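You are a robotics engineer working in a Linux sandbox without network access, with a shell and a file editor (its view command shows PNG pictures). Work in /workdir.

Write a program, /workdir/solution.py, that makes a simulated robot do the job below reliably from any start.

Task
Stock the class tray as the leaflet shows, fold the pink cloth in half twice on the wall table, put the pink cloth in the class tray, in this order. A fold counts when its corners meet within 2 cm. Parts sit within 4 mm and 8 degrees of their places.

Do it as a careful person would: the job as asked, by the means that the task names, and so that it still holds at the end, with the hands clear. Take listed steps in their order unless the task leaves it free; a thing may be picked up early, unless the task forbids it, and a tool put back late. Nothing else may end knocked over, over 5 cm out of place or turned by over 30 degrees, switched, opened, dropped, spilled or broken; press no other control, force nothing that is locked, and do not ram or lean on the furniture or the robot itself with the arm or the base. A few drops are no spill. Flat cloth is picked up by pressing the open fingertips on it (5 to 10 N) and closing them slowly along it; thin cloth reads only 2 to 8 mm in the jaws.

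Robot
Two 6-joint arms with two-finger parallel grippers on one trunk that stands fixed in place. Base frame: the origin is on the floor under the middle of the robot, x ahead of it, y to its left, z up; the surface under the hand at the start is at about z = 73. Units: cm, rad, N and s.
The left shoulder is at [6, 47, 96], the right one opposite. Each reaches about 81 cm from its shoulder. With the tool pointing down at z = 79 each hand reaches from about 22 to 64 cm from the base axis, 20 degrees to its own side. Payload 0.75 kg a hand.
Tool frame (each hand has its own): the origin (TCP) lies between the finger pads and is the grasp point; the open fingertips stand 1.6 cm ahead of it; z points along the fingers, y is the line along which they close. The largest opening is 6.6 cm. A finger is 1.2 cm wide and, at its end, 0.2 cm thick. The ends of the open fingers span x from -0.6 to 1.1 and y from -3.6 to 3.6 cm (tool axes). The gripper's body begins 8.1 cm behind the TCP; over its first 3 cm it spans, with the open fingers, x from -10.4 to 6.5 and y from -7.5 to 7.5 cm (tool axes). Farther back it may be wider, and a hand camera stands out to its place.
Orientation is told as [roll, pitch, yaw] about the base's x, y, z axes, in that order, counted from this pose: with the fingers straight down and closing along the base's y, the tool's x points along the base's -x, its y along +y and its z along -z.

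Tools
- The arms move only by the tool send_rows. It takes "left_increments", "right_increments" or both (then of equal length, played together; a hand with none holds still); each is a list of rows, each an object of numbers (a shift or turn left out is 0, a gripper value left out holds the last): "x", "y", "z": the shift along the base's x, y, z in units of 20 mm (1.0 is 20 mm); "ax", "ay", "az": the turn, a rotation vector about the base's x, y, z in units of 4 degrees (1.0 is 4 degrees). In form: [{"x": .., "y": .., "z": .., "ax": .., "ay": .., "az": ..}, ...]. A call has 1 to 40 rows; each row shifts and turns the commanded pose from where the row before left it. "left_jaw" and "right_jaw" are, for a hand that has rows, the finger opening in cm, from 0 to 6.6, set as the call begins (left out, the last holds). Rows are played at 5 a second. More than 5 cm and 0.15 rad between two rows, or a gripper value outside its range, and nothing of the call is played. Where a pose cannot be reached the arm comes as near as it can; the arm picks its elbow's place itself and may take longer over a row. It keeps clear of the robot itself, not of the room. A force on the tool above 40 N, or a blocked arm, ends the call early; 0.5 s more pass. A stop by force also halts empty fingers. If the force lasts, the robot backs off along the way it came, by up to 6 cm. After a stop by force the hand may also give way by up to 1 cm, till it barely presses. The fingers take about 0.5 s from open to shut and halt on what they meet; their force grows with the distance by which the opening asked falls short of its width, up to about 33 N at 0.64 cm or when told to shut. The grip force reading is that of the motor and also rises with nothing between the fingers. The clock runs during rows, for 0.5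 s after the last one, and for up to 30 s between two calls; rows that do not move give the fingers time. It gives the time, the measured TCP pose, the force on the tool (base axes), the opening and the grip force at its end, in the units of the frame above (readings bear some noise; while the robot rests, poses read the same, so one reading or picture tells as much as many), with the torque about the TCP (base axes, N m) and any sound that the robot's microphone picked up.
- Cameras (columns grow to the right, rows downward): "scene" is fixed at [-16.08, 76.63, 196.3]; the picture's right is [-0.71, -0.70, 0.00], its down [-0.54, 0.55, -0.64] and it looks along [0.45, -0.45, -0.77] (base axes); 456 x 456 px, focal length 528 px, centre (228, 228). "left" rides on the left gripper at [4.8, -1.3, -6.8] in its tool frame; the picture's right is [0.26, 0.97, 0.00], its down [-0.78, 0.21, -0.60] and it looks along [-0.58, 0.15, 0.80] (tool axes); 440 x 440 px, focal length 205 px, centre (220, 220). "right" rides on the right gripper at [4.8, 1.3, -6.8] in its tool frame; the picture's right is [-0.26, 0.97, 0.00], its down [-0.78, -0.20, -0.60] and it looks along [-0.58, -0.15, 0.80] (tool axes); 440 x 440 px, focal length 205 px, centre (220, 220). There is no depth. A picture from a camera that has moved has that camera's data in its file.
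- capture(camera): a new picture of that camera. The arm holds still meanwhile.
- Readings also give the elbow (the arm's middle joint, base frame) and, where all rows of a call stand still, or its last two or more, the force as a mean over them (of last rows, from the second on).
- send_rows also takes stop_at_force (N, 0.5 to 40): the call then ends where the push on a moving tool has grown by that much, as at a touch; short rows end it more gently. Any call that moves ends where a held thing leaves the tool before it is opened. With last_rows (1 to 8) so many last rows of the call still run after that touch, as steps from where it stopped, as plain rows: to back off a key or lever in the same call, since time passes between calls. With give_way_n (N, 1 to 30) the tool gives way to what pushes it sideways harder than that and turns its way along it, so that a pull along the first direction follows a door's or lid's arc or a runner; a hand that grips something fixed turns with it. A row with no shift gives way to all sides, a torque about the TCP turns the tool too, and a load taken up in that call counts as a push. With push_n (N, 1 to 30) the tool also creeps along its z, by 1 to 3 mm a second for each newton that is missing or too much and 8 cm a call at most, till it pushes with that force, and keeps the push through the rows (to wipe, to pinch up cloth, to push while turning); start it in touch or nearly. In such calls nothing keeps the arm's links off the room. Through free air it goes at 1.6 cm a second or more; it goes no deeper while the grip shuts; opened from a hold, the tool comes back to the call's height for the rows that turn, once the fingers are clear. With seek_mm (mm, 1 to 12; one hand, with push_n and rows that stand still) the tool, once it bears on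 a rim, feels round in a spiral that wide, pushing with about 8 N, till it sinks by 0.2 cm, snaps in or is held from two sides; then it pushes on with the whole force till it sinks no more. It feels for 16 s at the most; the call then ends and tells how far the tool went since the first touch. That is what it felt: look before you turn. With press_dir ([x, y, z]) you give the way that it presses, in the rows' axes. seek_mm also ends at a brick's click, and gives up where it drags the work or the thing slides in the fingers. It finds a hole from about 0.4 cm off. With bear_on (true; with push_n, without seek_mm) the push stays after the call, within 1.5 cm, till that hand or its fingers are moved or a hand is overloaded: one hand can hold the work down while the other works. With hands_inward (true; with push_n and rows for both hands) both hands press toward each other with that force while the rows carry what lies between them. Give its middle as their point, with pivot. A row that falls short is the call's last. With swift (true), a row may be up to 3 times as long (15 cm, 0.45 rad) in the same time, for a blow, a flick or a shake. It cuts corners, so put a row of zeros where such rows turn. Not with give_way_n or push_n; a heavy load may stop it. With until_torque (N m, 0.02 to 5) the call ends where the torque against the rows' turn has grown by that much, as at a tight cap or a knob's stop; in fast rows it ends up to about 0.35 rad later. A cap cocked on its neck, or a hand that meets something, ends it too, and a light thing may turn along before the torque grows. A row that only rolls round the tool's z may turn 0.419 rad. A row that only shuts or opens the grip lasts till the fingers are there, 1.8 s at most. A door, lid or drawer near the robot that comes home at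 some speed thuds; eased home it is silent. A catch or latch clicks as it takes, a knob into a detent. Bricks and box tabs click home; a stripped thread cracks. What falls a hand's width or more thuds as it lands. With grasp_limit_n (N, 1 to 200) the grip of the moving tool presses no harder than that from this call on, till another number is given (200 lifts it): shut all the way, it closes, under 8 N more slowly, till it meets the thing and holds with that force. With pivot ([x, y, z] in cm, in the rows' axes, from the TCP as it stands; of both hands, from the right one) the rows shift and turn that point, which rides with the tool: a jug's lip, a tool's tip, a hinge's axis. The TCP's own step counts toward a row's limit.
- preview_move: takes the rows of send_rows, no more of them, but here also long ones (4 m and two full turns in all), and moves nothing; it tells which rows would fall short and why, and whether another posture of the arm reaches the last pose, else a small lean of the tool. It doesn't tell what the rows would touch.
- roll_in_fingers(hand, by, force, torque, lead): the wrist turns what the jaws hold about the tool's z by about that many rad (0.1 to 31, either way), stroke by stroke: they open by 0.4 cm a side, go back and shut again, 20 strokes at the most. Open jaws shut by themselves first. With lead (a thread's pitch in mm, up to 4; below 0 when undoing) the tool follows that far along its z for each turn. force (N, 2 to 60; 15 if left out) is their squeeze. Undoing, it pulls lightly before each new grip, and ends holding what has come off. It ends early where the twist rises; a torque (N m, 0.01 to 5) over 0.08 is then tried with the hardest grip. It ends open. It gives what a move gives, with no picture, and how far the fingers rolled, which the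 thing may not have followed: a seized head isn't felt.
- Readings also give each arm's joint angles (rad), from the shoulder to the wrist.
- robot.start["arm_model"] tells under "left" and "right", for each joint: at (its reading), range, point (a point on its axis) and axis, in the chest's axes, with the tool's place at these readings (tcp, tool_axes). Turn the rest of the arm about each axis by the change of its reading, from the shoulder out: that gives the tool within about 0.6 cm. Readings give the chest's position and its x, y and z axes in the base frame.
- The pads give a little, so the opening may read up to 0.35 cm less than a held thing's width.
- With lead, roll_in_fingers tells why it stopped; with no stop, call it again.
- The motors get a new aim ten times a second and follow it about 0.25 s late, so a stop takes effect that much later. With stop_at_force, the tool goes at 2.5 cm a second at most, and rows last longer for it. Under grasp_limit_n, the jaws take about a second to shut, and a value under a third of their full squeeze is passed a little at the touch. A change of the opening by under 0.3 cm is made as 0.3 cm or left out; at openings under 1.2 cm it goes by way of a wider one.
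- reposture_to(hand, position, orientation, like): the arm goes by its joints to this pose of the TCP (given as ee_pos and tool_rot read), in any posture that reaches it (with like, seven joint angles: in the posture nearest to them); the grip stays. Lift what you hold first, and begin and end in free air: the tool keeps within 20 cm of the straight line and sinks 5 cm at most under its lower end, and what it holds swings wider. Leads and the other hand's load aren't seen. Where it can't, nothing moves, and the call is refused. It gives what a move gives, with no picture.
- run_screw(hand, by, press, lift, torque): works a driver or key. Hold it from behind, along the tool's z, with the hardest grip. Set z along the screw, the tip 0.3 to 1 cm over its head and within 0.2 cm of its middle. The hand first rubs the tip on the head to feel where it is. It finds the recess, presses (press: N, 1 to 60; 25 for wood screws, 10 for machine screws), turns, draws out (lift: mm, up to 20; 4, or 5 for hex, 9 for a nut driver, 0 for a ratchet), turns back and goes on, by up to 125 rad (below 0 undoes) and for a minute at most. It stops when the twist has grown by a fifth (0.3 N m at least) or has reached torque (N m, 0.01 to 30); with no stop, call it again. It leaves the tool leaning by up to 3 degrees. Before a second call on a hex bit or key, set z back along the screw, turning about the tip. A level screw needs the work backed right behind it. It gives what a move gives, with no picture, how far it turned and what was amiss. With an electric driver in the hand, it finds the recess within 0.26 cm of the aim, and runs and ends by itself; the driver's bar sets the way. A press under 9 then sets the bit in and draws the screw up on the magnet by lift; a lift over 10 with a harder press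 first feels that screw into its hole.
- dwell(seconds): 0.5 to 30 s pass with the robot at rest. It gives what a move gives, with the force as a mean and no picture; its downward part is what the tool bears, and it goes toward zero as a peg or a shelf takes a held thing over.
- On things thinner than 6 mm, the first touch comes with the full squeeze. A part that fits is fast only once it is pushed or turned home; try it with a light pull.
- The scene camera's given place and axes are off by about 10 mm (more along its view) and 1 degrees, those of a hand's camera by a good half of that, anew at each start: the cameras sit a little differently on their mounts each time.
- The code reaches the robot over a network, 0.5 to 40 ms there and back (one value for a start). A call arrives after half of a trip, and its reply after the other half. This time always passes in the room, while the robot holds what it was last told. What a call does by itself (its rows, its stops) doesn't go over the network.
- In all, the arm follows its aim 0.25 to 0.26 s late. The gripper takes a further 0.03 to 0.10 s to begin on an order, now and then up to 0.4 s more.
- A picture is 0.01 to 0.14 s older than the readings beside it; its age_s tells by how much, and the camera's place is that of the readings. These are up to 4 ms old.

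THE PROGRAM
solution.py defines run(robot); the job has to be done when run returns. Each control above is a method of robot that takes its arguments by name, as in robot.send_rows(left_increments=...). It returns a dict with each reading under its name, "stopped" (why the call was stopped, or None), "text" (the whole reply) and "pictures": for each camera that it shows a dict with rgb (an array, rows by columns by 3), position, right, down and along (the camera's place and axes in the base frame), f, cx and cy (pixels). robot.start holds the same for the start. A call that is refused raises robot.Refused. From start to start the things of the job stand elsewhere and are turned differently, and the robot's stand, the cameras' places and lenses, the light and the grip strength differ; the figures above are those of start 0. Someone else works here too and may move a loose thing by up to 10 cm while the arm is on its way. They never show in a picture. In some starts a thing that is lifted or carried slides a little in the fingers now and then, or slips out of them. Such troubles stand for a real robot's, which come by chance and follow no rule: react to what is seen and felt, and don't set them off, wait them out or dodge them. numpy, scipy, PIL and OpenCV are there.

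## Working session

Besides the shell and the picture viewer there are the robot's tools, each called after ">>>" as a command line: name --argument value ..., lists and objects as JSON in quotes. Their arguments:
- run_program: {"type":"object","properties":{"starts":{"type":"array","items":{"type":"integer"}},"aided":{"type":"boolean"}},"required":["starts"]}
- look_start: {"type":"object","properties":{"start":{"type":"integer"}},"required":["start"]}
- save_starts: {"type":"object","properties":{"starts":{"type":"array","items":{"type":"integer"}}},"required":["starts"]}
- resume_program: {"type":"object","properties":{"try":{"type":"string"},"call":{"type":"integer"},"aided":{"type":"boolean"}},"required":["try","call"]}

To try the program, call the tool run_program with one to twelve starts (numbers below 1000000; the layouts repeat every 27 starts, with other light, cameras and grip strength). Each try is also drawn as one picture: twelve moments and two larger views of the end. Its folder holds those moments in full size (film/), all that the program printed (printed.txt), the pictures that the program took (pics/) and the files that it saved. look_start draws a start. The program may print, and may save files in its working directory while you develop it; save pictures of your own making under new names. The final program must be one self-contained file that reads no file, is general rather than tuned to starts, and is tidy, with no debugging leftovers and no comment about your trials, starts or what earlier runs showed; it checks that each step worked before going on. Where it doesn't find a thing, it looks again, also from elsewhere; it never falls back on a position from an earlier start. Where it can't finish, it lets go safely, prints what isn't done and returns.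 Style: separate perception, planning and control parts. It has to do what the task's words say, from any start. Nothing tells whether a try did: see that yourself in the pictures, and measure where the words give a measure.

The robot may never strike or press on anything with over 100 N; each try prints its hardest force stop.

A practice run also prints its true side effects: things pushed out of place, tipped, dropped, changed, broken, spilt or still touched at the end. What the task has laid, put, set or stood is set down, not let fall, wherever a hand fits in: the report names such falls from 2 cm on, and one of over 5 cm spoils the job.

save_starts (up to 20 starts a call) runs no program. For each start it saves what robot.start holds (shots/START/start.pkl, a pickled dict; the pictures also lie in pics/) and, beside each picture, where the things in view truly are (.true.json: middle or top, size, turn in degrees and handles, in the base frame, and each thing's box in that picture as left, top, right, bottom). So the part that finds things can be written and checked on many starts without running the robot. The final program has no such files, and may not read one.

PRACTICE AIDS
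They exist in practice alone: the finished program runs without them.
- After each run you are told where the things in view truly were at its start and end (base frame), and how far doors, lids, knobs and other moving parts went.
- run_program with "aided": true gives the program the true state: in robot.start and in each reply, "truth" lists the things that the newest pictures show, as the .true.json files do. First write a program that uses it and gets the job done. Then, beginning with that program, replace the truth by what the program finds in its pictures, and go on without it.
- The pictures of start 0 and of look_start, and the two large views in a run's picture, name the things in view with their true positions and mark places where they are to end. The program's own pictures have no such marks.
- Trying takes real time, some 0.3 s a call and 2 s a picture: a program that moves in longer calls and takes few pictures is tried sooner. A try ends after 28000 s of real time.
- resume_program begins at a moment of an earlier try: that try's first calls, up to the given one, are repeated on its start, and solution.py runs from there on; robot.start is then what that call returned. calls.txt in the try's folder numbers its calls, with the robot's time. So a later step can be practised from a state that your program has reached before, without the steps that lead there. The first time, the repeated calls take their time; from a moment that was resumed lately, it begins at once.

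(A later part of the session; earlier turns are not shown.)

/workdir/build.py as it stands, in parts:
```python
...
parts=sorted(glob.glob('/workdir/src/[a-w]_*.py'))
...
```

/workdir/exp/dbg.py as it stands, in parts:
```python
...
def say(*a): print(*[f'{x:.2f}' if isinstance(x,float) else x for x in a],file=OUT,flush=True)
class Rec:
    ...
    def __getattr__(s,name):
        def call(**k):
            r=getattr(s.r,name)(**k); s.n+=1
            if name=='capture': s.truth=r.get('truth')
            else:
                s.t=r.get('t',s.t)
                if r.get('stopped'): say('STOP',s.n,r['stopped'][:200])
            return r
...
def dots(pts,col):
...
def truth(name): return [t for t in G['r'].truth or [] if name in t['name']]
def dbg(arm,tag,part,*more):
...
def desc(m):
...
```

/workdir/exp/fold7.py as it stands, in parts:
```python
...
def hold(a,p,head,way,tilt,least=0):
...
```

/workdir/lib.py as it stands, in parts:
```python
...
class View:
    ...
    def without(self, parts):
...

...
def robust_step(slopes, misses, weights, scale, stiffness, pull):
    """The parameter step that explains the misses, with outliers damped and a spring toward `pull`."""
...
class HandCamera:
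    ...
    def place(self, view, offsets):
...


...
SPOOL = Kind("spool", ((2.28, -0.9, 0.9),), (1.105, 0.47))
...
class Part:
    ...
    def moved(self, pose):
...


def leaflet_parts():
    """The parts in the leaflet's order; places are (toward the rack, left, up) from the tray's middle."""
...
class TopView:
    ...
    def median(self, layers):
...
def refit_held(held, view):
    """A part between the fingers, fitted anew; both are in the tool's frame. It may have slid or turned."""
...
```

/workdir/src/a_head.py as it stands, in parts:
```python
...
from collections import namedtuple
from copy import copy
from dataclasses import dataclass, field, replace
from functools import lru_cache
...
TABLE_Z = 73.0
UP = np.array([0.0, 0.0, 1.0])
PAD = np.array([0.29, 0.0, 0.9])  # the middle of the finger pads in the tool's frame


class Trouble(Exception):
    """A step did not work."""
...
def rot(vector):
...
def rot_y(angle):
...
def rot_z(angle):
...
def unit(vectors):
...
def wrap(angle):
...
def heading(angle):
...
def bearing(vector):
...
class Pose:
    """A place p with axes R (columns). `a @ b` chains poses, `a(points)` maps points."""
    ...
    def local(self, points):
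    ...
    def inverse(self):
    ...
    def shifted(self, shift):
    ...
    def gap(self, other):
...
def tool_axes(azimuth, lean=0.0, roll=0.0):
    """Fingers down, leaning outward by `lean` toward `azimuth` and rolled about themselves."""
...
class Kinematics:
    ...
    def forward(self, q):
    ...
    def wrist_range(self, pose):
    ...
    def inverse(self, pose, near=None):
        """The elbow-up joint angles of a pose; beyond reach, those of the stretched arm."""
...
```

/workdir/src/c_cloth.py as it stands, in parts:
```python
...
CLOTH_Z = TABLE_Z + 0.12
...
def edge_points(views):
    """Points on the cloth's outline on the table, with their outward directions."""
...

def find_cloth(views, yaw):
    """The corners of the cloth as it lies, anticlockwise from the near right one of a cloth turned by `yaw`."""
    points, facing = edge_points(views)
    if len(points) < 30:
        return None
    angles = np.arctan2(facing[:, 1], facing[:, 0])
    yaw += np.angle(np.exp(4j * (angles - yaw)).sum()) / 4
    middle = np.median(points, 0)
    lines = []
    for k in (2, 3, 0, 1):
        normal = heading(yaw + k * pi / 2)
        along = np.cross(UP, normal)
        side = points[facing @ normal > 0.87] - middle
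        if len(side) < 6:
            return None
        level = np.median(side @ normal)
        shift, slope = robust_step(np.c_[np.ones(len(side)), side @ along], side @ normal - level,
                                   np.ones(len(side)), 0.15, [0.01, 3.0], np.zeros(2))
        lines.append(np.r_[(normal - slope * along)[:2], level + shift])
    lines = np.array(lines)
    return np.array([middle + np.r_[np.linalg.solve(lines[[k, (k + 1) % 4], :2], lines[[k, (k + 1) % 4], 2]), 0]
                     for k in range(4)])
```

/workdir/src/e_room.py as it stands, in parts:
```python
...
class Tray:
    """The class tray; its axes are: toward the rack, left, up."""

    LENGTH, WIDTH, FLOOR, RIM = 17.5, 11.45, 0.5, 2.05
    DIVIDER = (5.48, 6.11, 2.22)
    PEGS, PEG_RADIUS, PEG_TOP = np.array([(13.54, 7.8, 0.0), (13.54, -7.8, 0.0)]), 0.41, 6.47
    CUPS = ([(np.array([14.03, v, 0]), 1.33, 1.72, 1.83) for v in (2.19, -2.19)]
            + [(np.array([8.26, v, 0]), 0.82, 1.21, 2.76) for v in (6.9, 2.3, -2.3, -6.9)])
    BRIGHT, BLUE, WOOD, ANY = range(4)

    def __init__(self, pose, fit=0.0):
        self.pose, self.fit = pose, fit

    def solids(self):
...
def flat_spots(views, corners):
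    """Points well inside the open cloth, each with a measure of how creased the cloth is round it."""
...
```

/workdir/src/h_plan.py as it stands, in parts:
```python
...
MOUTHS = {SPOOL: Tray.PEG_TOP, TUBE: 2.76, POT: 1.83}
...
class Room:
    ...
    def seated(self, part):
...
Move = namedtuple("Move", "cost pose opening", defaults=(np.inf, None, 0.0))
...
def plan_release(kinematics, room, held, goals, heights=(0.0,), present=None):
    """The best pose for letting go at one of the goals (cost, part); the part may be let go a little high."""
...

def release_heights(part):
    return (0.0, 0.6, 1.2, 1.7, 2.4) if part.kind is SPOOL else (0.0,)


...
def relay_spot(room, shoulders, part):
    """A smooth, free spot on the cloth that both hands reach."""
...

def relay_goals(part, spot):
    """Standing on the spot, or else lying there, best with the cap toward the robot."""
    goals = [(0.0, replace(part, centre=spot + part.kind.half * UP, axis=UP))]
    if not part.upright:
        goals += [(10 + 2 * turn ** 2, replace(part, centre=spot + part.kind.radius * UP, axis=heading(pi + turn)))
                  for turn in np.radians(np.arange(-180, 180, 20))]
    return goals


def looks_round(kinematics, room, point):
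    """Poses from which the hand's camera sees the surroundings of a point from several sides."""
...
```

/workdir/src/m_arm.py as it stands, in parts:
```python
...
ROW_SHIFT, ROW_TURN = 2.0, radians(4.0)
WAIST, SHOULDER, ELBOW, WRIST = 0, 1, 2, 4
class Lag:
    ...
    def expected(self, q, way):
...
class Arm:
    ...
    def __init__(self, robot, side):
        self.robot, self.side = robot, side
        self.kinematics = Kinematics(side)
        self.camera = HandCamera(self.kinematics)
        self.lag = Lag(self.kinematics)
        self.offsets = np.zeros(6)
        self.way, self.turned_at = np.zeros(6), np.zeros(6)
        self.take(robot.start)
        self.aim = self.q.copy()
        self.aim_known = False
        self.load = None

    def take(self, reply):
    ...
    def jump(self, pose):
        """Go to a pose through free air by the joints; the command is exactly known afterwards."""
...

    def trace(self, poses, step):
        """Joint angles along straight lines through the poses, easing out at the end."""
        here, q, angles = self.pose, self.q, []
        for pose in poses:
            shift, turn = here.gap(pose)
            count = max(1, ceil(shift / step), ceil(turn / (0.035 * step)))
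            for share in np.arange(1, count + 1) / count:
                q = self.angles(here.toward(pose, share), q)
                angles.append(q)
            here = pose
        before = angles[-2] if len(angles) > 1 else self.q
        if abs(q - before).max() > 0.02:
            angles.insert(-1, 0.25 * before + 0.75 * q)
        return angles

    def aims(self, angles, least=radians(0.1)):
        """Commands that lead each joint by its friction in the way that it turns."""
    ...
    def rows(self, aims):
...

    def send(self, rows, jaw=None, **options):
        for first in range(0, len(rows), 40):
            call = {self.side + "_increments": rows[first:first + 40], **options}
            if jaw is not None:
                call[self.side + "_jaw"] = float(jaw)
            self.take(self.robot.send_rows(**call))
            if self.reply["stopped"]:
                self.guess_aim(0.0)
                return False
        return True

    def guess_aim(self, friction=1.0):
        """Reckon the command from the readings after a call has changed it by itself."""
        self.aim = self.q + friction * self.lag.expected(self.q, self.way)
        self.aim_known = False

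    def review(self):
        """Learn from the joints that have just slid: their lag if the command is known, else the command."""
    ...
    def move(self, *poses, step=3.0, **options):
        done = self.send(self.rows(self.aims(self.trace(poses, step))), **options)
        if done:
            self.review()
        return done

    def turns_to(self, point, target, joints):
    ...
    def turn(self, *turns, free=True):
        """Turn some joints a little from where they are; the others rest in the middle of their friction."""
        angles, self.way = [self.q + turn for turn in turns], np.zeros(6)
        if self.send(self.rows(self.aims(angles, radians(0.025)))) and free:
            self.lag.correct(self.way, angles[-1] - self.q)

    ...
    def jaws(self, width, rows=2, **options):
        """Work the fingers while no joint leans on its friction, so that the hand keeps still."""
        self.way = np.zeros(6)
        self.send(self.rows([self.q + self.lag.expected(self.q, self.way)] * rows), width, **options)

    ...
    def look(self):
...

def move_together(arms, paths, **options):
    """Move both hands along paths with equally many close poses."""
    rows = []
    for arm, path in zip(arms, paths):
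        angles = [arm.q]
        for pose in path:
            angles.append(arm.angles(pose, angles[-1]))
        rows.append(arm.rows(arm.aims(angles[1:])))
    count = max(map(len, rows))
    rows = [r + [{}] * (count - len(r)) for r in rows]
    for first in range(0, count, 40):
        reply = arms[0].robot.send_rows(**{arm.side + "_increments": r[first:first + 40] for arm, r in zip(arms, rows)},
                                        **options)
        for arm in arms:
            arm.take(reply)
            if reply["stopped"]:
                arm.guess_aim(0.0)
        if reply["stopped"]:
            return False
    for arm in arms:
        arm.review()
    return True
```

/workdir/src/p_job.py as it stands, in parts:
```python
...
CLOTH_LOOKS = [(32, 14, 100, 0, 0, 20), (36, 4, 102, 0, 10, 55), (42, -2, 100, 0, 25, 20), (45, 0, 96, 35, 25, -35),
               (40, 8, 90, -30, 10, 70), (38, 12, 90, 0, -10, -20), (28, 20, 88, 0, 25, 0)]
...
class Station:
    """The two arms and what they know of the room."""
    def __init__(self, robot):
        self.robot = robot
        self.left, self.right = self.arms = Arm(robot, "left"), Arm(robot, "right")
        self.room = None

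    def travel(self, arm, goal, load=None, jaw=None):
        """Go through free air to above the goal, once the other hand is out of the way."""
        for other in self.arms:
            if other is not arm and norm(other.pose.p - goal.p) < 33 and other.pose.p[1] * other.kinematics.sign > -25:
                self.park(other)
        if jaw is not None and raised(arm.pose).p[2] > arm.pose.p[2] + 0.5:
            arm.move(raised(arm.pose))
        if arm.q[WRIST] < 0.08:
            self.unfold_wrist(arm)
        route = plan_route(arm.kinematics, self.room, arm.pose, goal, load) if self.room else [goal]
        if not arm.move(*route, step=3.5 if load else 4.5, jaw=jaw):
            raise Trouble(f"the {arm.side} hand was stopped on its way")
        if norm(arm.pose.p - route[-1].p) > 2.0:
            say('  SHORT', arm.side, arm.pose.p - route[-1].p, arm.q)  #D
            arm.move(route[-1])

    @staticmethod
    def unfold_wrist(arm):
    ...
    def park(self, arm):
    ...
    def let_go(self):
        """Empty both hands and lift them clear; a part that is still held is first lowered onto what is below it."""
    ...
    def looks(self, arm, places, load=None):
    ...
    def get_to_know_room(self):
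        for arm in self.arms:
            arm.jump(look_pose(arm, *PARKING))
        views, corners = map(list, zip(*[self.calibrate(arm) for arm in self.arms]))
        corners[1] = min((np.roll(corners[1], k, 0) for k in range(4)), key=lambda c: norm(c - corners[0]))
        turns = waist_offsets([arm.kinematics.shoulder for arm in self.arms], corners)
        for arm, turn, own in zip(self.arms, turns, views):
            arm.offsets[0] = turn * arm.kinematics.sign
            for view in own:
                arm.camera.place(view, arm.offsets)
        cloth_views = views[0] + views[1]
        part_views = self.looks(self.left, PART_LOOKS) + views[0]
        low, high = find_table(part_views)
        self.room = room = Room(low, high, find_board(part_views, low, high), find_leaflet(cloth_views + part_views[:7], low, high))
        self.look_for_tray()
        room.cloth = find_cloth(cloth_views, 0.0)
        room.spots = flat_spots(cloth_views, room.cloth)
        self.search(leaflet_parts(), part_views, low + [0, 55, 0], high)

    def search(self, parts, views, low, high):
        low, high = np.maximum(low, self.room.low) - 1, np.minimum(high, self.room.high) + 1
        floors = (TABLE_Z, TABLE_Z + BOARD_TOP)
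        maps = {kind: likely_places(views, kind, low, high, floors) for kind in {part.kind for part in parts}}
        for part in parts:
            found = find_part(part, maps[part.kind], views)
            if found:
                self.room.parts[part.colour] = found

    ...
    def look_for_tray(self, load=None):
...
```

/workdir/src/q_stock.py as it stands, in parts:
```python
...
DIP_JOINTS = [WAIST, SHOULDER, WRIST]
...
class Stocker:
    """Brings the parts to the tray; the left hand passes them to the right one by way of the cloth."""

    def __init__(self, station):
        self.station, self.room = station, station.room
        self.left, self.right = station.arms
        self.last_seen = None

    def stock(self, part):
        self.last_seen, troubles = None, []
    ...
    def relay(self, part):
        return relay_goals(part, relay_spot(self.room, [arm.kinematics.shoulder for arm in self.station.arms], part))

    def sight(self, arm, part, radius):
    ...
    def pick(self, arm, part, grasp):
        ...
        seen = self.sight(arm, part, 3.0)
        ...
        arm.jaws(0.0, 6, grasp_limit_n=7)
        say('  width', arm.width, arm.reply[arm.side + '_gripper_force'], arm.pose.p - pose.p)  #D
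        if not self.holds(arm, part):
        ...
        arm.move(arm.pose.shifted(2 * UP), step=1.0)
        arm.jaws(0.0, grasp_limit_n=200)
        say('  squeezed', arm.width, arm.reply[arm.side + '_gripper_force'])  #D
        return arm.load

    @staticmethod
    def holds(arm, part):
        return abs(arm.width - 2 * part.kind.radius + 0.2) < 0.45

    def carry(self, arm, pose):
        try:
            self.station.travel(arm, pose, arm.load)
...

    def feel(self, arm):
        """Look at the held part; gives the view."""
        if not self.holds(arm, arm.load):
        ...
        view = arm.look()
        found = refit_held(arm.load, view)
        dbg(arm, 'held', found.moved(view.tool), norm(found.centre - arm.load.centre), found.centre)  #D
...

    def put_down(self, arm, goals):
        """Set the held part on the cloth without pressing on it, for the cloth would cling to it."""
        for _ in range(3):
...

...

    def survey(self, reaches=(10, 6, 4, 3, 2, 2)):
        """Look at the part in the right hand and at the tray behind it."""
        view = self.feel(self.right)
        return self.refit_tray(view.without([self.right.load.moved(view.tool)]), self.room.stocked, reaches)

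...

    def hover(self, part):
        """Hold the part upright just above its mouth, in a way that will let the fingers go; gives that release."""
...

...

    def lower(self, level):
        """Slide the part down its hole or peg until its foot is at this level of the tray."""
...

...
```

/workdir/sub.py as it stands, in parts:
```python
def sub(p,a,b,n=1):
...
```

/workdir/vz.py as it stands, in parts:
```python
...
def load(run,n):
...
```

```bash
cd /workdir && cp -r src src_bak_056 && python - <<'E'
from sub import *
# ---------------- control
p='src/m_arm.py'
sub(p,"""        self.aim_known = False
        self.load = None
""","""        self.aim_known = False
        self.load = self.other = None
""")
s=open(p).read()
a=s.index("    def send(self, rows, jaw=None, **options):");b=s.index("    def guess_aim(")
s=s[:a]+s[b:]
s=s.replace("""        done = self.send(self.rows(self.aims(self.trace(poses, step))), **options)
        if done:
            self.review()
        return done
""","""        return follow({self: self.trace(poses, step)}, **options)
""")
s=s.replace("if self.send(self.rows(self.aims(angles, radians(0.025)))) and free:","if play({self: self.rows(self.aims(angles, radians(0.025)))}) and free:")
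s=s.replace("self.send(self.rows([self.q + self.lag.expected(self.q, self.way)] * rows), width, **options)","play({self: self.rows([self.q + self.lag.expected(self.q, self.way)] * rows)}, width, **options)")
s=s.replace("""    def trace(self, poses, step):""","""    def renew_aim(self):
        \"\"\"In free air, set a command that was only reckoned.\"\"\"
        if not self.aim_known and self.q[WRIST] > 0.2:
            with suppress(self.robot.Refused):
                self.jump(self.pose)

    def trace(self, poses, step):""")
a=s.index("def move_together(")
s=s[:a]+'''def play(rows, jaw=None, **options):
    """Send each arm its rows; false if the robot stopped, which sets both arms' commands to where they are."""
    first_arm, count = next(iter(rows)), max(map(len, rows.values()))
    for first in range(0, count, 40):
        call = {arm.side + "_increments": (own + [{}] * (count - len(own)))[first:first + 40] for arm, own in rows.items()}
        call.update({arm.side + "_jaw": float(jaw) for arm in rows if jaw is not None})
        reply = first_arm.robot.send_rows(**call, **options)
        for arm in (first_arm, first_arm.other):
            arm.take(reply)
            if reply["stopped"]:
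                arm.guess_aim(0.0)
        if reply["stopped"]:
            return False
    return True


def follow(angles, **options):
    """Lead each arm through its list of joint angles."""
    done = play({arm: arm.rows(arm.aims(own)) for arm, own in angles.items()}, **options)
    for arm in angles if done else ():
        arm.review()
    return done


def move_together(arms, paths, **options):
    """Move both hands along paths with equally many close poses."""
    angles = {arm: [arm.q] for arm in arms}
    for arm, path in zip(arms, paths):
        for pose in path:
            angles[arm].append(arm.angles(pose, angles[arm][-1]))
    return follow({arm: own[1:] for arm, own in angles.items()}, **options)


def glide(arms, goals, step=1.5, **options):
    """Move both hands straight to their goals."""
    gaps = np.array([arm.pose.gap(goal) for arm, goal in zip(arms, goals)])
    count = max(2, ceil((gaps / (step, 0.08)).max()))
    shares = np.arange(1, count + 1) / count
    return move_together(arms, [[arm.pose.toward(goal, share) for share in shares] for arm, goal in zip(arms, goals)], **options)


def press(rows, force, **options):
    """Play rows while the fingertips press down on the table."""
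    play(rows, push_n=force, press_dir=[0, 0, -1], **options)
    for arm in rows:
        arm.guess_aim(0.0)


def levelling_rows(arm):
    """Rows that bring two open fingertips to the same height."""
    closing = arm.pose.R[:, 1]
    turn = unit(np.cross(UP, closing)) * np.clip(2 * closing[2], -0.03, 0.03) / ROW_TURN
    return [{"ax": turn[0], "ay": turn[1]}, {}, {}]


'''
open(p,'w').write(s)
sub('src/a_head.py',"from copy import copy\n","from contextlib import suppress\nfrom copy import copy\n")
sub('src/a_head.py',"""PAD = np.array([0.29, 0.0, 0.9])  # the middle of the finger pads in the tool's frame
""","""PAD = np.array([0.29, 0.0, 0.9])  # the middle of the finger pads in the tool's frame
TIP = np.array([0.29, 0.0, 1.6])  # the point between the fingertips
""")
# ---------------- station
p='src/p_job.py'
sub(p,"""        self.room = None

    def travel(""","""        self.left.other, self.right.other = self.right, self.left
        self.room = None

    def travel(""")
sub(p,'''        for other in self.arms:
            if other is not arm and norm(other.pose.p - goal.p) < 33 and other.pose.p[1] * other.kinematics.sign > -25:
                self.park(other)
''','''        other = arm.other
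        if norm(other.pose.p - goal.p) < 33 and other.pose.p[1] * other.kinematics.sign > -25:
            self.park(other)
        self.go(arm, goal, load, jaw)

    def go(self, arm, goal, load=None, jaw=None):
''')
sub(p,"""            say('  SHORT', arm.side, arm.pose.p - route[-1].p, arm.q)  #D
            arm.move(route[-1])
""","""            say('  SHORT', arm.side, arm.pose.p - route[-1].p, arm.q)  #D
            arm.move(route[-1])
        arm.renew_aim()
""")
sub(p,"""        room.cloth = find_cloth(cloth_views, 0.0)
        room.spots = flat_spots(cloth_views, room.cloth)
""","""        self.note_cloth(cloth_views)
""")
sub(p,"""    def search(self, parts, views, low, high):""",'''    def note_cloth(self, views):
        """Note where the open cloth lies; false if its four edges are not seen."""
        corners = find_cloth(views)
        say('  cloth', corners[:, :2].ravel(), tcloth())  #D
        if np.isnan(corners).any():
            return False
        self.room.cloth, self.room.spots = corners, flat_spots(views, corners)
        return True

    def look_for_cloth(self):
        views = []
        for places in (CLOTH_LOOKS[:2], CLOTH_LOOKS[2:5]):
            for arm in self.arms[::-1]:
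                views += self.looks(arm, places)
            if self.note_cloth(views):
                return
        raise Trouble("the cloth is not lying open on the table")

    def search(self, parts, views, low, high):''')
# ---------------- cloth perception
p='src/c_cloth.py'
s=open(p).read()
a=s.index("def find_cloth(")
s=s[:a]+'''def find_cloth(views):
    """The cloth's corners, anticlockwise from the near right one; not a number where an edge is not seen."""
    points, facing = edge_points(views)
    lines = np.full((4, 3), np.nan)
    yaw = np.angle(np.exp(4j * np.arctan2(facing[:, 1], facing[:, 0])).sum()) / 4
    for k in range(4):
        normal = heading(yaw + pi + k * pi / 2)
        along, side = np.cross(UP, normal), points[facing @ normal > 0.87]
        if len(side) >= 6:
            middle = np.median(side, 0)
            shift, slope = robust_step(np.c_[np.ones(len(side)), (side - middle) @ along], (side - middle) @ normal,
                                       np.ones(len(side)), 0.15, [0.01, 3.0], np.zeros(2))
            normal = normal - slope * along
            lines[k] = normal[0], normal[1], -normal @ middle - shift
    meetings = np.cross(lines, np.roll(lines, -1, 0))
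    return np.c_[meetings[:, :2] / meetings[:, 2:], np.full(4, CLOTH_Z)]


def cloth_size(corners):
    """Its depth and its width."""
    sides = norm(np.roll(corners, -1, 0) - corners, axis=1)
    return (sides[:2] + sides[2:]) / 2


'''
open(p,'w').write(s)
# ---------------- planning
p='src/h_plan.py'
sub(p,"""def relay_goals(part, spot):""",'''def bare_spot(room):
    """Where both hands reach the bare strip between the table's front edge and the cloth, and its width there."""
    near_edge, ys = room.cloth[[0, 3]], np.arange(-8.0, 5.0)
    widths = np.minimum(np.interp(ys, near_edge[:, 1], near_edge[:, 0]) - room.low[0], 9.0)
    best = np.argmax(np.minimum(widths, 7.0) - 0.03 * abs(ys + 2))
    return np.array([room.low[0] + widths[best] / 2 + 0.1, ys[best], TABLE_Z]), widths[best]


def relay_goals(part, spot):''')
# ---------------- stocker
p='src/q_stock.py'
sub(p,'''the left hand passes them to the right one by way of the cloth."""''','''the left hand sets each down for the right one in the middle of the table."""''')
sub(p,"""        return relay_goals(part, relay_spot(self.room, [arm.kinematics.shoulder for arm in self.station.arms], part))
""",'''        """Spools catch in cloth, so they go beside it; tubes and pots go on it, where they cannot roll."""
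        if part.kind is SPOOL:
            return relay_goals(part, bare_spot(self.room)[0])
        return relay_goals(part, relay_spot(self.room, [arm.kinematics.shoulder for arm in self.station.arms], part))
''')
s=open(p).read()
a=s.index("        say('  width', arm.width");b=s.index("    @staticmethod\n    def holds")
s=s[:a]+'''        arm.jaws(0.0, grasp_limit_n=200)
        say('  width', arm.width, arm.reply[arm.side + '_gripper_force'], arm.pose.p - pose.p)  #D
        held = seen.moved(arm.pose.inverse())
        if not (self.holds(arm, part) and arm.move(arm.pose.shifted(2 * UP), step=1.0)):
            raise Trouble(f"the fingers did not get hold of the {part}")
        arm.load = replace(held, centre=held.centre * [1, 0, 1], axis=unit(held.axis * [1, 0, 1]))
        del self.room.parts[part.colour]
        return arm.load

'''+s[b:]
s=s.replace('''    def feel(self, arm):
        """Look at the held part; gives the view."""''','''    def feel(self, arm, screens=()):
        """Look at the held part, except where things may hide it; gives the view."""''')
s=s.replace("found = refit_held(arm.load, view)","found = refit_held(arm.load, view.without(screens))")
s=s.replace('''"""Set the held part on the cloth without pressing on it, for the cloth would cling to it."""''','''"""Set the held part down without pressing on it."""''')
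s=s.replace('''    def survey(self, reaches=(10, 6, 4, 3, 2, 2)):
        """Look at the part in the right hand and at the tray behind it."""
        view = self.feel(self.right)
''','''    def survey(self, reaches=(10, 6, 4, 3, 2, 2), screens=()):
        """Look at the part in the right hand and at the tray behind it."""
        view = self.feel(self.right, screens)
''')
a=s.index("    def hover(");b=s.index("    def lower(")
s=s[:a]+'''    def foot_miss(self):
        """Where the held part's foot is, from the middle of its mouth, in the tray's axes."""
        return self.room.tray.pose.local(self.right.pose(self.right.load.foot)) - mouth_of(self.right.load)

    def lean(self):
        return norm(np.cross(self.right.pose.R @ self.right.load.axis, self.room.tray.pose.R[:, 2]))

    def hover(self, part):
        """Hold the part upright just above its mouth, in a way that will let the fingers go; gives that release."""
        arm, room, height = self.right, self.room, 0.9
        for _ in range(8):
            release = plan_release(arm.kinematics, room, arm.load, [(0, room.seated(part))], release_heights(part), arm.pose)
            miss = self.foot_miss()
            say('  hover', part, miss, 'lean', degrees(self.lean()), desc(release))  #D
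            if release.pose is None:
                break
            turn = arm.pose.gap(release.pose)[1]
            if norm(miss[:2]) < 0.8 and 0.4 < miss[2] < 1.6 and self.lean() < 0.045 and turn < 0.2:
                return release
            if miss[2] < 0.4 and norm(miss[:2]) < 3:
                arm.move(arm.pose.shifted((1.4 - miss[2]) * UP), step=1.0)
            if norm(miss[:2]) > 3 or turn > 0.3:
                self.carry(arm, release.pose)
                if not self.survey((20, 14, 10, 8, 6, 4, 3, 2, 2)):
                    self.station.look_for_tray(arm.load)
            else:
                pose = release.pose.shifted(room.tray.pose(mouth_of(part) + height * UP) - release.pose(arm.load.foot))
                arm.move(pose.shifted(0.8 * UP), pose, step=1.5)
                self.survey()
                height += np.clip(0.9 - self.foot_miss()[2], -0.3, 0.7)
        return Move()

    def line_up(self, aside):
        """Shift the part until a turn of the shoulder alone would lead its foot into the mouth."""
        arm = self.right
        for _ in range(4):
            for attempt in range(4):
                if self.foot_miss()[2] < 0.15 or self.lean() > 0.075:
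                    return False
                turns = arm.turns_to(arm.load.foot, self.room.tray.pose(mouth_of(arm.load) + [*aside, 0]), DIP_JOINTS)
                turns[SHOULDER] = 0.0
                off = norm(arm.kinematics.forward(arm.q + arm.offsets + turns)(arm.load.foot) - arm.pose(arm.load.foot))
                say('    off', off)  #D
                if off < (0.06 if attempt else 0.1):
                    break
                arm.turn(turns)
            if attempt == 0:
                break
            self.survey()
        return True

    def dip(self):
        """Lower the lined-up part; true if its foot is seen to have entered the mouth."""
        arm, part, tray = self.right, self.right.load, self.room.tray.pose
        slant = arm.turns_to(part.foot, tray(mouth_of(part) - 0.4 * UP), DIP_JOINTS) * np.eye(6)[SHOULDER]
        onward = arm.turns_to(part.foot, arm.pose(part.foot) - 0.55 * UP, DIP_JOINTS)
        arm.turn(slant / 3, slant * 2 / 3, slant, slant, slant + onward, free=False)
        say('  dipped', self.foot_miss(), arm.force)  #D
        if self.foot_miss()[2] > 0.15 or -0.6 < self.foot_miss()[2] < -0.2:
            arm.turn(onward, 1.5 * onward, free=False)
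        cup = replace(part, centre=tray(mouth_of(part) + (0.2 - part.kind.half) * UP), axis=tray.R[:, 2])
        self.survey(screens=[] if part.kind is SPOOL else [cup])
        miss = self.foot_miss()
        say('  PECK', part.kind.name, miss, 'IN' if miss[2] < -0.4 and norm(miss[:2]) < 0.55 else 'blocked', arm.force)  #D
        return miss[2] < -0.4 and norm(miss[:2]) < 0.55

'''+s[b:]
open(p,'w').write(s)
sub('src/h_plan.py',"""def release_heights(part):""",'''def mouth_of(part):
    """Where the part's foot enters its cup or meets its peg, in the tray's frame."""
    return np.r_[part.place[:2], MOUTHS[part.kind]]


def release_heights(part):''')
E
cat > src/i_fold.py <<'E'
# ======================================================================================
# Planning: the cloth
# ======================================================================================

AHEAD, LEFT = np.eye(3)[:2]
PINCH_INSET, PINCH_TUCK = 2.2, 3.0  # how far inside its edge the cloth is pinched, and how much goes into the jaws
CORNER_SWING, CORNER_INSET = radians(3.0), 2.0


def tip_pose(kinematics, point, axes, toward=None, tip=TIP):
    """The fingertips at a point, leaning as far as the arm needs: toward the given way, else away from the shoulder."""
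    toward = heading(bearing(point - kinematics.shoulder)) if toward is None else toward
    for lean in np.radians(np.arange(70)):
        leaning = rot(np.cross(toward, UP) * lean) @ axes
        pose = Pose(point - leaning @ tip, leaning)
        if kinematics.wrist_range(pose) < 59.0 and kinematics.inverse(pose)[1] < 1.17:
            break
    return pose


def keyed(keys, count):
    """So many steps along straight lines through the keys, the first key left out."""
    shares = np.linspace(0, len(keys) - 1, count + 1)[1:]
    return np.array([np.interp(shares, np.arange(len(keys)), column) for column in np.transpose(keys)]).T


def plan_slide(kinematics, room):
    """For each hand, where to press on a far corner of the cloth and how far to slide it back."""
    slides = []
    for arm, near, far in zip(kinematics, room.cloth[[3, 0]], room.cloth[[2, 1]]):
        point = far + 5.5 * unit(room.cloth.mean(0) - far)
        shift = max(room.low[0] + 6.8 - near[0], 0.0) * AHEAD
        slides.append((tip_pose(arm, point + shift, tool_axes(bearing(point - arm.shoulder))).shifted(-shift), shift))
    return slides


def plan_pinches(kinematics, corners):
    """Both hands on the line that halves the cloth, closing across it, their cameras to the left."""
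    ends = (corners[2] + corners[3]) / 2, (corners[0] + corners[1]) / 2
    along = unit(ends[1] - ends[0])
    return [tip_pose(arm, end + PINCH_INSET * inward, tool_axes(bearing(along)), inward)
            for arm, end, inward in zip(kinematics, ends, (along, -along))]


def fold_line(room):
    """The middle of the first crease: near the robot, and with the cloth's right end close to the tray."""
    width, tray = cloth_size(room.cloth)[1], room.tray
    x = max(room.low[0] + 5.0, 35.5)
    rim = max(tray.pose.p[1] + (x + depth - tray.pose.p[0]) * tray.pose.R[1, 0] / tray.pose.R[0, 0] for depth in (0, 11))
    rim += tray.WIDTH
    return np.array([x, rim + np.clip(22.0 - width - rim, 0.0, 3.5) + width / 2, CLOTH_Z])


def plan_first_fold(kinematics, pinches, hang, end):
    """Three pairs of paths: lift the cloth until it hangs double, carry it back, and lay it toward the robot."""
    tips = [pinch(TIP) for pinch in pinches]
    middle, half, sweep = np.mean(tips, 0), (tips[0] - tips[1]) / 2, 6 + (hang - 2.9) / 0.8
    turn = pi / 2 - bearing(half)
    lifted, top = middle + (hang + 3) * UP, end + sweep * AHEAD + (hang + 2) * UP

    def poses(centre, squared, laid):
        arm_left = rot_z(turn * squared) @ (half - 0.25 * unit(half))
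        axes = [pinch.toward(Pose(pinch.p, tool_axes(-pi / 2)), squared).R for pinch in pinches]
        return (tip_pose(kinematics[0], centre + arm_left, rot(-LEFT * radians(35) * laid) @ axes[0], AHEAD),
                tip_pose(kinematics[1], centre - arm_left + 0.7 * UP, axes[1], AHEAD))

    shares = (1 - np.cos(np.linspace(0, pi, max(8, int(norm(top - lifted) / 1.2))))) / 2
    stages = ([poses(middle + z * UP, 0, 0) for z in np.linspace(6, hang + 3, 8)],
              [poses(lifted + s * (top - lifted), s, 0) for s in np.r_[shares, np.ones(5)]],
              [poses(end + (1 - s) * sweep * AHEAD + np.interp(s * sweep, [0, 6, sweep], [hang + 0.8, hang - 1.6, 1.3]) * UP, 1, s)
               for s in np.linspace(0, 1, 25)])
    return [list(zip(*stage)) for stage in stages]


class SecondFold:
    """Paths for laying the strip's right end on its left end; places count from the strip's far left corner.

    The right hand swings the creased corner over until the open corners hang before the left hand;
    the left hand takes them, and both lay that end down.
    """

    def __init__(self, kinematics, corner, hang):
        self.kinematics, self.hang = kinematics, hang
        self.origin = np.r_[corner[:2], TABLE_Z]

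    def left(self, point, lean, roll):
        axes = tool_axes(-pi / 2, radians(lean), pi - radians(roll))
        return tip_pose(self.kinematics[0], self.origin + point, axes)

    def right(self, point, turn, tilt, lean):
        axes = rot(AHEAD * radians(lean)) @ rot_y(-radians(tilt)) @ tool_axes(radians(turn))
        return tip_pose(self.kinematics[1], self.origin + point, axes)

    def waiting(self):
        return self.left([-6, 8, 11], 65, 0)

    def swing(self, start):
        keys = [(*(start(TIP) - self.origin), -90, 0, 0), (-8, -30, 7, -90, 0, 0), (-4, -27, 12, -60, 0, 0),
                (-2, -21, 16, 0, 0, 10), (-3, -14, 18, 50, 0, 20), (-7, -9, 19, 90, 0, 35)]
        return [self.right(key[:3], *key[3:]) for key in keyed(keys, 30)]

    def open_corner(self, holding):
        """Where the open corners hang from the right hand: nearly straight on along its fingers."""
        swing = atan2(holding.R[1, 2], -holding.R[2, 2]) + CORNER_SWING
        return holding(TIP) - self.origin + [1.0, 0, 0] + (self.hang + 0.25) * np.array([0, sin(swing), -cos(swing)])

    def grip(self, holding):
        corner = self.open_corner(holding)
        return corner + [0, -PINCH_INSET - 0.4, 0.78 * CORNER_INSET]

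    def spread_and_lay(self, grip, holding):
        """Two pairs of paths: turn the held edge level, then lay it on the strip's left end."""
        edge = holding(TIP) - self.origin - grip
        span, high, shares = norm(edge) - 0.3, np.array([-2.0, -10, 13]), np.linspace(0, 1, 15)[1:]
        keys = keyed([(*grip, 65, 0), (*((grip + high) / 2 + [1.5, 0, -1]), 60, 45), (*high, 55, 90)], 14)
        ways = unit(np.outer(np.cos(shares * pi / 2), unit(edge)) - np.outer(np.sin(shares * pi / 2), AHEAD))
        spread = ([self.left(key[:3], *key[3:]) for key in keys],
                  [self.right(key[:3] + span * way, 90, 20 * s, 35 + 10 * s) for key, way, s in zip(keys, ways, shares)])
        end = np.array([-CORNER_INSET - 0.3, -PINCH_INSET - 0.1, 1.7])
        points = keyed([high, (end[0], end[1] - 4, 9), (end[0], end[1] - 1, 4.5), end], 14)
        lay = ([self.left(point, 55 - 5 * s, 90) for point, s in zip(points, shares)],
               [self.right(point + [-span, 0, 0.7 * s], 90, 20, 45) for point, s in zip(points, shares)])
        return spread, lay


def scooping_pose(kinematics, point, yaw, tilt, opening=0.0):
    """The right hand with its fingers slanting to the left, the lower fingertip at the point."""
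    axes = rot(heading(yaw) * radians(tilt)) @ tool_axes(yaw)
    return tip_pose(kinematics, point, axes, tip=TIP - [0, opening / 2, 0])


def plan_stowing(kinematics, room, spine):
    """The path on which the right hand draws the packet by its spine over the tray's rim and lays it down."""
    tray = room.tray
    yaw = wrap(2 * bearing(tray.pose.R[:, 0])) / 2
    middle, left = tray.pose([tray.COMPARTMENT, 0, 0]), heading(yaw + pi / 2)
    outside = min((spine - middle) @ left - 1, tray.WIDTH + 6)
    points = [spine + 5.5 * UP - left] + [middle + v * left + z * UP for v, z in ((outside, 6), (4, 6), (-7, 5.5), (-6.5, 1.7))]
    return [scooping_pose(kinematics, point, yaw, 45) for point in points]


E
cat > src/r_fold.py <<'E'
# ======================================================================================
# The job: the cloth
# ======================================================================================

class Folder:
    """Shifts the cloth, folds it twice and lays it in the tray."""

    def __init__(self, station):
        self.station, self.room = station, station.room
        self.left, self.right = self.arms = station.arms
        self.kinematics = [arm.kinematics for arm in self.arms]
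        self.size = cloth_size(self.room.cloth)
        self.hang = self.size[0] / 2 - PINCH_TUCK

    def touch_down(self, poses, opening, force):
        """Bring both hands down on the cloth until they press on it."""
        for arm, pose in zip(self.arms, poses):
            self.station.travel(arm, pose.shifted(-7 * arm.kinematics.sign * LEFT), jaw=opening)
        glide(self.arms, [pose.shifted(3 * UP) for pose in poses], 2.5)
        glide(self.arms, [pose.shifted(0.4 * UP) for pose in poses], 1.0)
        press({arm: [{}] * 4 for arm in self.arms}, force)

    def lift_off(self, height):
        glide(self.arms, [arm.pose.shifted(height * UP) for arm in self.arms], 1.0)

    def clear_front_strip(self):
        """Slide the open cloth back until a spool has room in front of it."""
        for _ in range(3):
            say('strip', *bare_spot(self.room), tcloth())  #D
            if bare_spot(self.room)[1] > 5.8:
                return
            poses, shifts = zip(*plan_slide(self.kinematics, self.room))
            self.touch_down(poses, 0.0, 4)
            say('  pressed', [(a.pose.p - p.p, a.force[2].item()) for a, p in zip(self.arms, poses)], shifts)  #D
            press({arm: [{"x": shift[0] / ROW_SHIFT / 8}] * 8 + [{}] for arm, shift in zip(self.arms, shifts)}, 4)
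            say('  slid', [(a.pose.p - p.p, a.force[2].item()) for a, p in zip(self.arms, poses)])  #D
            self.lift_off(4)
            self.station.look_for_cloth()

    @staticmethod
    def holds_cloth(arm):
        return 0.05 < arm.width < 0.5

    def pinch(self):
        """Pinch up both ends of the line that halves the cloth; gives the hands' poses there."""
        for _ in range(4):
            self.station.look_for_cloth()
            poses = plan_pinches(self.kinematics, self.room.cloth)
            self.touch_down(poses, 6.6, 6)
            for _ in range(2):
                press({arm: levelling_rows(arm) for arm in self.arms}, 6)
            press({arm: [{}] * 12 for arm in self.arms}, 6, jaw=0.0, grasp_limit_n=6)
            play({arm: [{}] * 3 for arm in self.arms}, 0.0, grasp_limit_n=200)
            say('  grab', [(a.pose.p - p.p, a.width, round(degrees(acos(-p.R[2, 2])))) for a, p in zip(self.arms, poses)])  #D
            self.lift_off(3)
            glide(self.arms, [pose.shifted(5 * UP) for pose in poses], 1.0)
            say('  lifted', [a.width for a in self.arms])  #D
            if all(map(self.holds_cloth, self.arms)):
                return poses
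            say('TROUBLE pinch')  #D
            glide(self.arms, [pose.shifted(1.0 * UP) for pose in poses], 1.0)
            play({arm: [{}] * 4 for arm in self.arms}, 6.6)
            self.lift_off(6)
        raise Trouble("the cloth could not be pinched up")

    def lead(self, paths):
        done = move_together(self.arms, paths)
        say('  led', [(a.pose.p - p[-1].p, a.width) for a, p in zip(self.arms, paths)])  #D
        if not done or not all(map(self.holds_cloth, self.arms)):
            raise Trouble("the cloth slipped out of the fingers")

    @staticmethod
    def withdraw(arm, opening, shift):
        """Open the fingers and draw them out of the cloth."""
        arm.jaws(opening, 3)
        arm.move(arm.pose.shifted(shift), step=1.0)
        arm.move(arm.pose.shifted(8 * UP), step=2.0)

    def first_fold(self):
        """Halve the cloth from front to back; the right hand keeps its hold. Gives the far left corner."""
        end = fold_line(self.room)
        for paths in plan_first_fold(self.kinematics, self.pinch(), self.hang, end):
            self.lead(paths)
        self.withdraw(self.left, 2.5, [-3.5, 0, 0.3])
        views, left_end = [], end + [4, self.size[1] / 2, 0]
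        for aside in ((-6, 3, 20), (2, 1, 21), (-10, 6, 17)):
            point = left_end + aside
            self.station.go(self.left, tip_pose(self.left.kinematics, point, tool_axes(bearing(point - self.left.kinematics.shoulder))), jaw=6.6)
            views.append(self.left.look())
            far, near = find_cloth(views)[2:]
            dbgcloth('strip', np.array([far, near]))  #D
            if len(views) > 1 and abs(norm(far - near) - self.size[0] / 2) < 1.5:
                return far
        raise Trouble("the first fold did not come out even")

    def take_open_corners(self, plan):
        """Grip the hanging corners with the left hand; gives the place of that grip."""
        for deeper in (0.0, 1.2, 2.4):
            grip = plan.grip(self.right.pose) - deeper * LEFT
            self.left.move(plan.left(grip + [0, 6, 2.5], 65, 0), jaw=6.6)
            self.left.look(); dbghang('hang', plan, self.right, self.left)  #D
            self.left.move(plan.left(grip, 65, 0), step=1.0)
            self.left.jaws(0.0, 6)
            self.left.look(); dbghang('grip', plan, self.right, self.left)  #D
            if self.holds_cloth(self.left):
                return grip
        raise Trouble("the left hand could not take the cloth's corners")

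    def second_fold(self, corner):
        plan = SecondFold(self.kinematics, corner, self.hang)
        self.station.go(self.left, plan.waiting())
        if not self.right.move(*plan.swing(self.right.pose)) or not self.holds_cloth(self.right):
            raise Trouble("the cloth slipped out of the fingers")
        self.right.jaws(0.0, 4)
        grip = self.take_open_corners(plan)
        for paths in plan.spread_and_lay(grip, self.right.pose):
            self.lead(paths)
            self.left.look(); dbghang('led', plan, self.right, self.left)  #D
        self.withdraw(self.right, 2.5, [-3.5, 0, 1.0])
        self.station.go(self.right, self.right.pose.shifted(-12 * LEFT))
        self.left.look(); dbghang('right off', plan, self.right, self.left)  #D
        self.withdraw(self.left, 1.5, [0, 3.5, 0.8])
        self.left.look(); dbghang('done', plan, self.right, self.left)  #D
        return corner - np.r_[self.size / 4, 0]

    def find_packet(self, near):
        """The corners of the twice folded cloth, which should lie near this point."""
        views = []
        for pose in looks_round(self.right.kinematics, self.room, near):
            self.station.travel(self.right, pose, jaw=6.6)
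            views.append(self.right.look())
            corners = find_cloth(views)
            dbgcloth('packet', corners)  #D
            if len(views) > 1 and not np.isnan(corners).any():
                return corners
        raise Trouble("the folded cloth is nowhere to be seen")

    def fold(self):
        """Gives the corners of the packet."""
        corners = self.find_packet(self.second_fold(self.first_fold()))
        say('packet size', cloth_size(corners) - self.size / 2)  #D
        if abs(cloth_size(corners) - self.size / 2).max() > 2.5:
            raise Trouble("the second fold did not come out even")
        return corners

    def close_on_spine(self, point, yaw, tilt, openings):
        """Work the upper finger while the lower one stays where it is."""
        for opening in openings:
            self.right.move(scooping_pose(self.right.kinematics, point, yaw, tilt, opening), step=1.0, jaw=opening)

    def scoop(self, corners):
        """Slip a finger under the packet's spine and grip it; gives the place of the grip."""
        arm, yaw = self.right, bearing(corners[1] - corners[0])
        spine, inward = (corners[0] + corners[1]) / 2, heading(yaw + pi / 2)
        before, under = (scooping_pose(arm.kinematics, spine + v * inward, yaw, 35, 6.6) for v in (-1.5, 2.2))
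        self.station.travel(arm, before, jaw=6.6)
        arm.move(before.shifted(2.5 * UP), step=2.0)
        arm.move(before, step=1.0)
        say('  low', arm.pose.p - before.p, arm.force)  #D
        arm.move(under, step=0.6)
        say('  under', arm.pose.p - under.p, arm.force); arm.look(); dbgcloth('under', corners)  #D
        grip = spine + 2.2 * inward + 0.5 * UP
        self.close_on_spine(grip, yaw, 35, (4.5, 2.5, 1.2, 0.0))
        arm.jaws(0.0, 3)
        say('  spine', arm.width)  #D
        return grip

    def stow(self, corners):
        arm, tray = self.right, self.room.tray
        for _ in range(3):
            grip = self.scoop(corners)
            if arm.width > 0.05:
                break
            self.withdraw(arm, 3.0, [0, -3.5, 0.5])
            corners = self.find_packet(grip + 6 * LEFT)
        path = plan_stowing(arm.kinematics, self.room, grip)
        if not arm.move(*path, step=1.2) or arm.width < 0.05:
            raise Trouble("the cloth slipped out of the fingers")
        arm.look(); dbgcloth('in tray', corners)  #D
        yaw = wrap(2 * bearing(tray.pose.R[:, 0])) / 2
        self.close_on_spine(path[-1](TIP), yaw, 45, (1.5, 3.0))
        arm.move(arm.pose.shifted(2.5 * UP - 3.5 * heading(yaw + pi / 2)), step=1.0)
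        corners = self.find_packet(tray.pose([tray.COMPARTMENT, 0, 0]))
        say('stowed', tray.pose.local(corners)[:, :2].ravel())  #D


E
python - <<'E'
from sub import *
sub('/workdir/src/e_room.py',"    DIVIDER = (5.48, 6.11, 2.22)\n","    DIVIDER, COMPARTMENT = (5.48, 6.11, 2.22), -5.75\n")
E
cat >> exp/dbg.py <<'E'
def own():
    t=truth('cloth');return np.array(t[0]['own_corners']) if t else None
def fm(c): return ' | '.join(' '.join(f'{v:.1f}' for v in p) for p in c)+f" spread {norm(c[:,None]-c,axis=2).max():.1f}"
def tcloth(): return None if own() is None else fm(own())
def dbgcloth(tag,c):
    ok=~np.isnan(c).any(1);dots(np.vstack([edge_points([G['v']])[0],[[0,0,300.]]]),(255,0,0))
    if ok.sum()>1: dots(np.vstack([np.linspace(a,b,30) for a,b in zip(c[ok],np.roll(c[ok],1,0))]),(0,255,0))
    say(' ',G['r'].n,tag,c[:,:2].ravel(),'T',tcloth())
def dbghang(tag,plan,R,L):
    dots(np.array([plan.origin+plan.open_corner(R.pose)]),(0,255,0));c=own()
    say(' ',G['r'].n,tag,'' if c is None else fm(c-plan.origin),*(('pred',plan.open_corner(R.pose),'lean',degrees(atan2(R.pose.R[1,2],-R.pose.R[2,2]))) if tag=='hang' else ('L',L.pose(TIP)-plan.origin,L.width,'R',R.pose(TIP)-plan.origin)))
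E
python - <<'E'
s=open('/workdir/exp/dbg.py').read()
s=s.replace("""        def call(**k):
""","""        def call(**k):
            if s.n>G.get('limit',900): raise RuntimeError('call limit')
""")
open('/workdir/exp/dbg.py','w').write(s)
E
cat > exp/s2.py <<'E'
def go(robot):
    no=int(os.getcwd().split('start')[-1])
    st=Station(robot);st.get_to_know_room();G['room']=r=st.room
    say('room',robot.n,r.low,r.tray and r.tray.fit,len(r.parts),np.degrees(st.left.offsets),np.degrees(st.right.offsets))
    S=Stocker(st);F=Folder(st);P=leaflet_parts()
    F.clear_front_strip()
    if no<270:
        for p in P:
            try: S.stock(p);say('DONE',p,robot.n,robot.t,tcloth())
            except Trouble as t: say('FAILED',p,t);return
    c=F.fold();say('DONE fold',robot.n)
    F.stow(c);say('DONE stow',robot.n)
    st.let_go()
E
python build.py exp/dbg.py exp/s2.py
```

```text
(no output)
```

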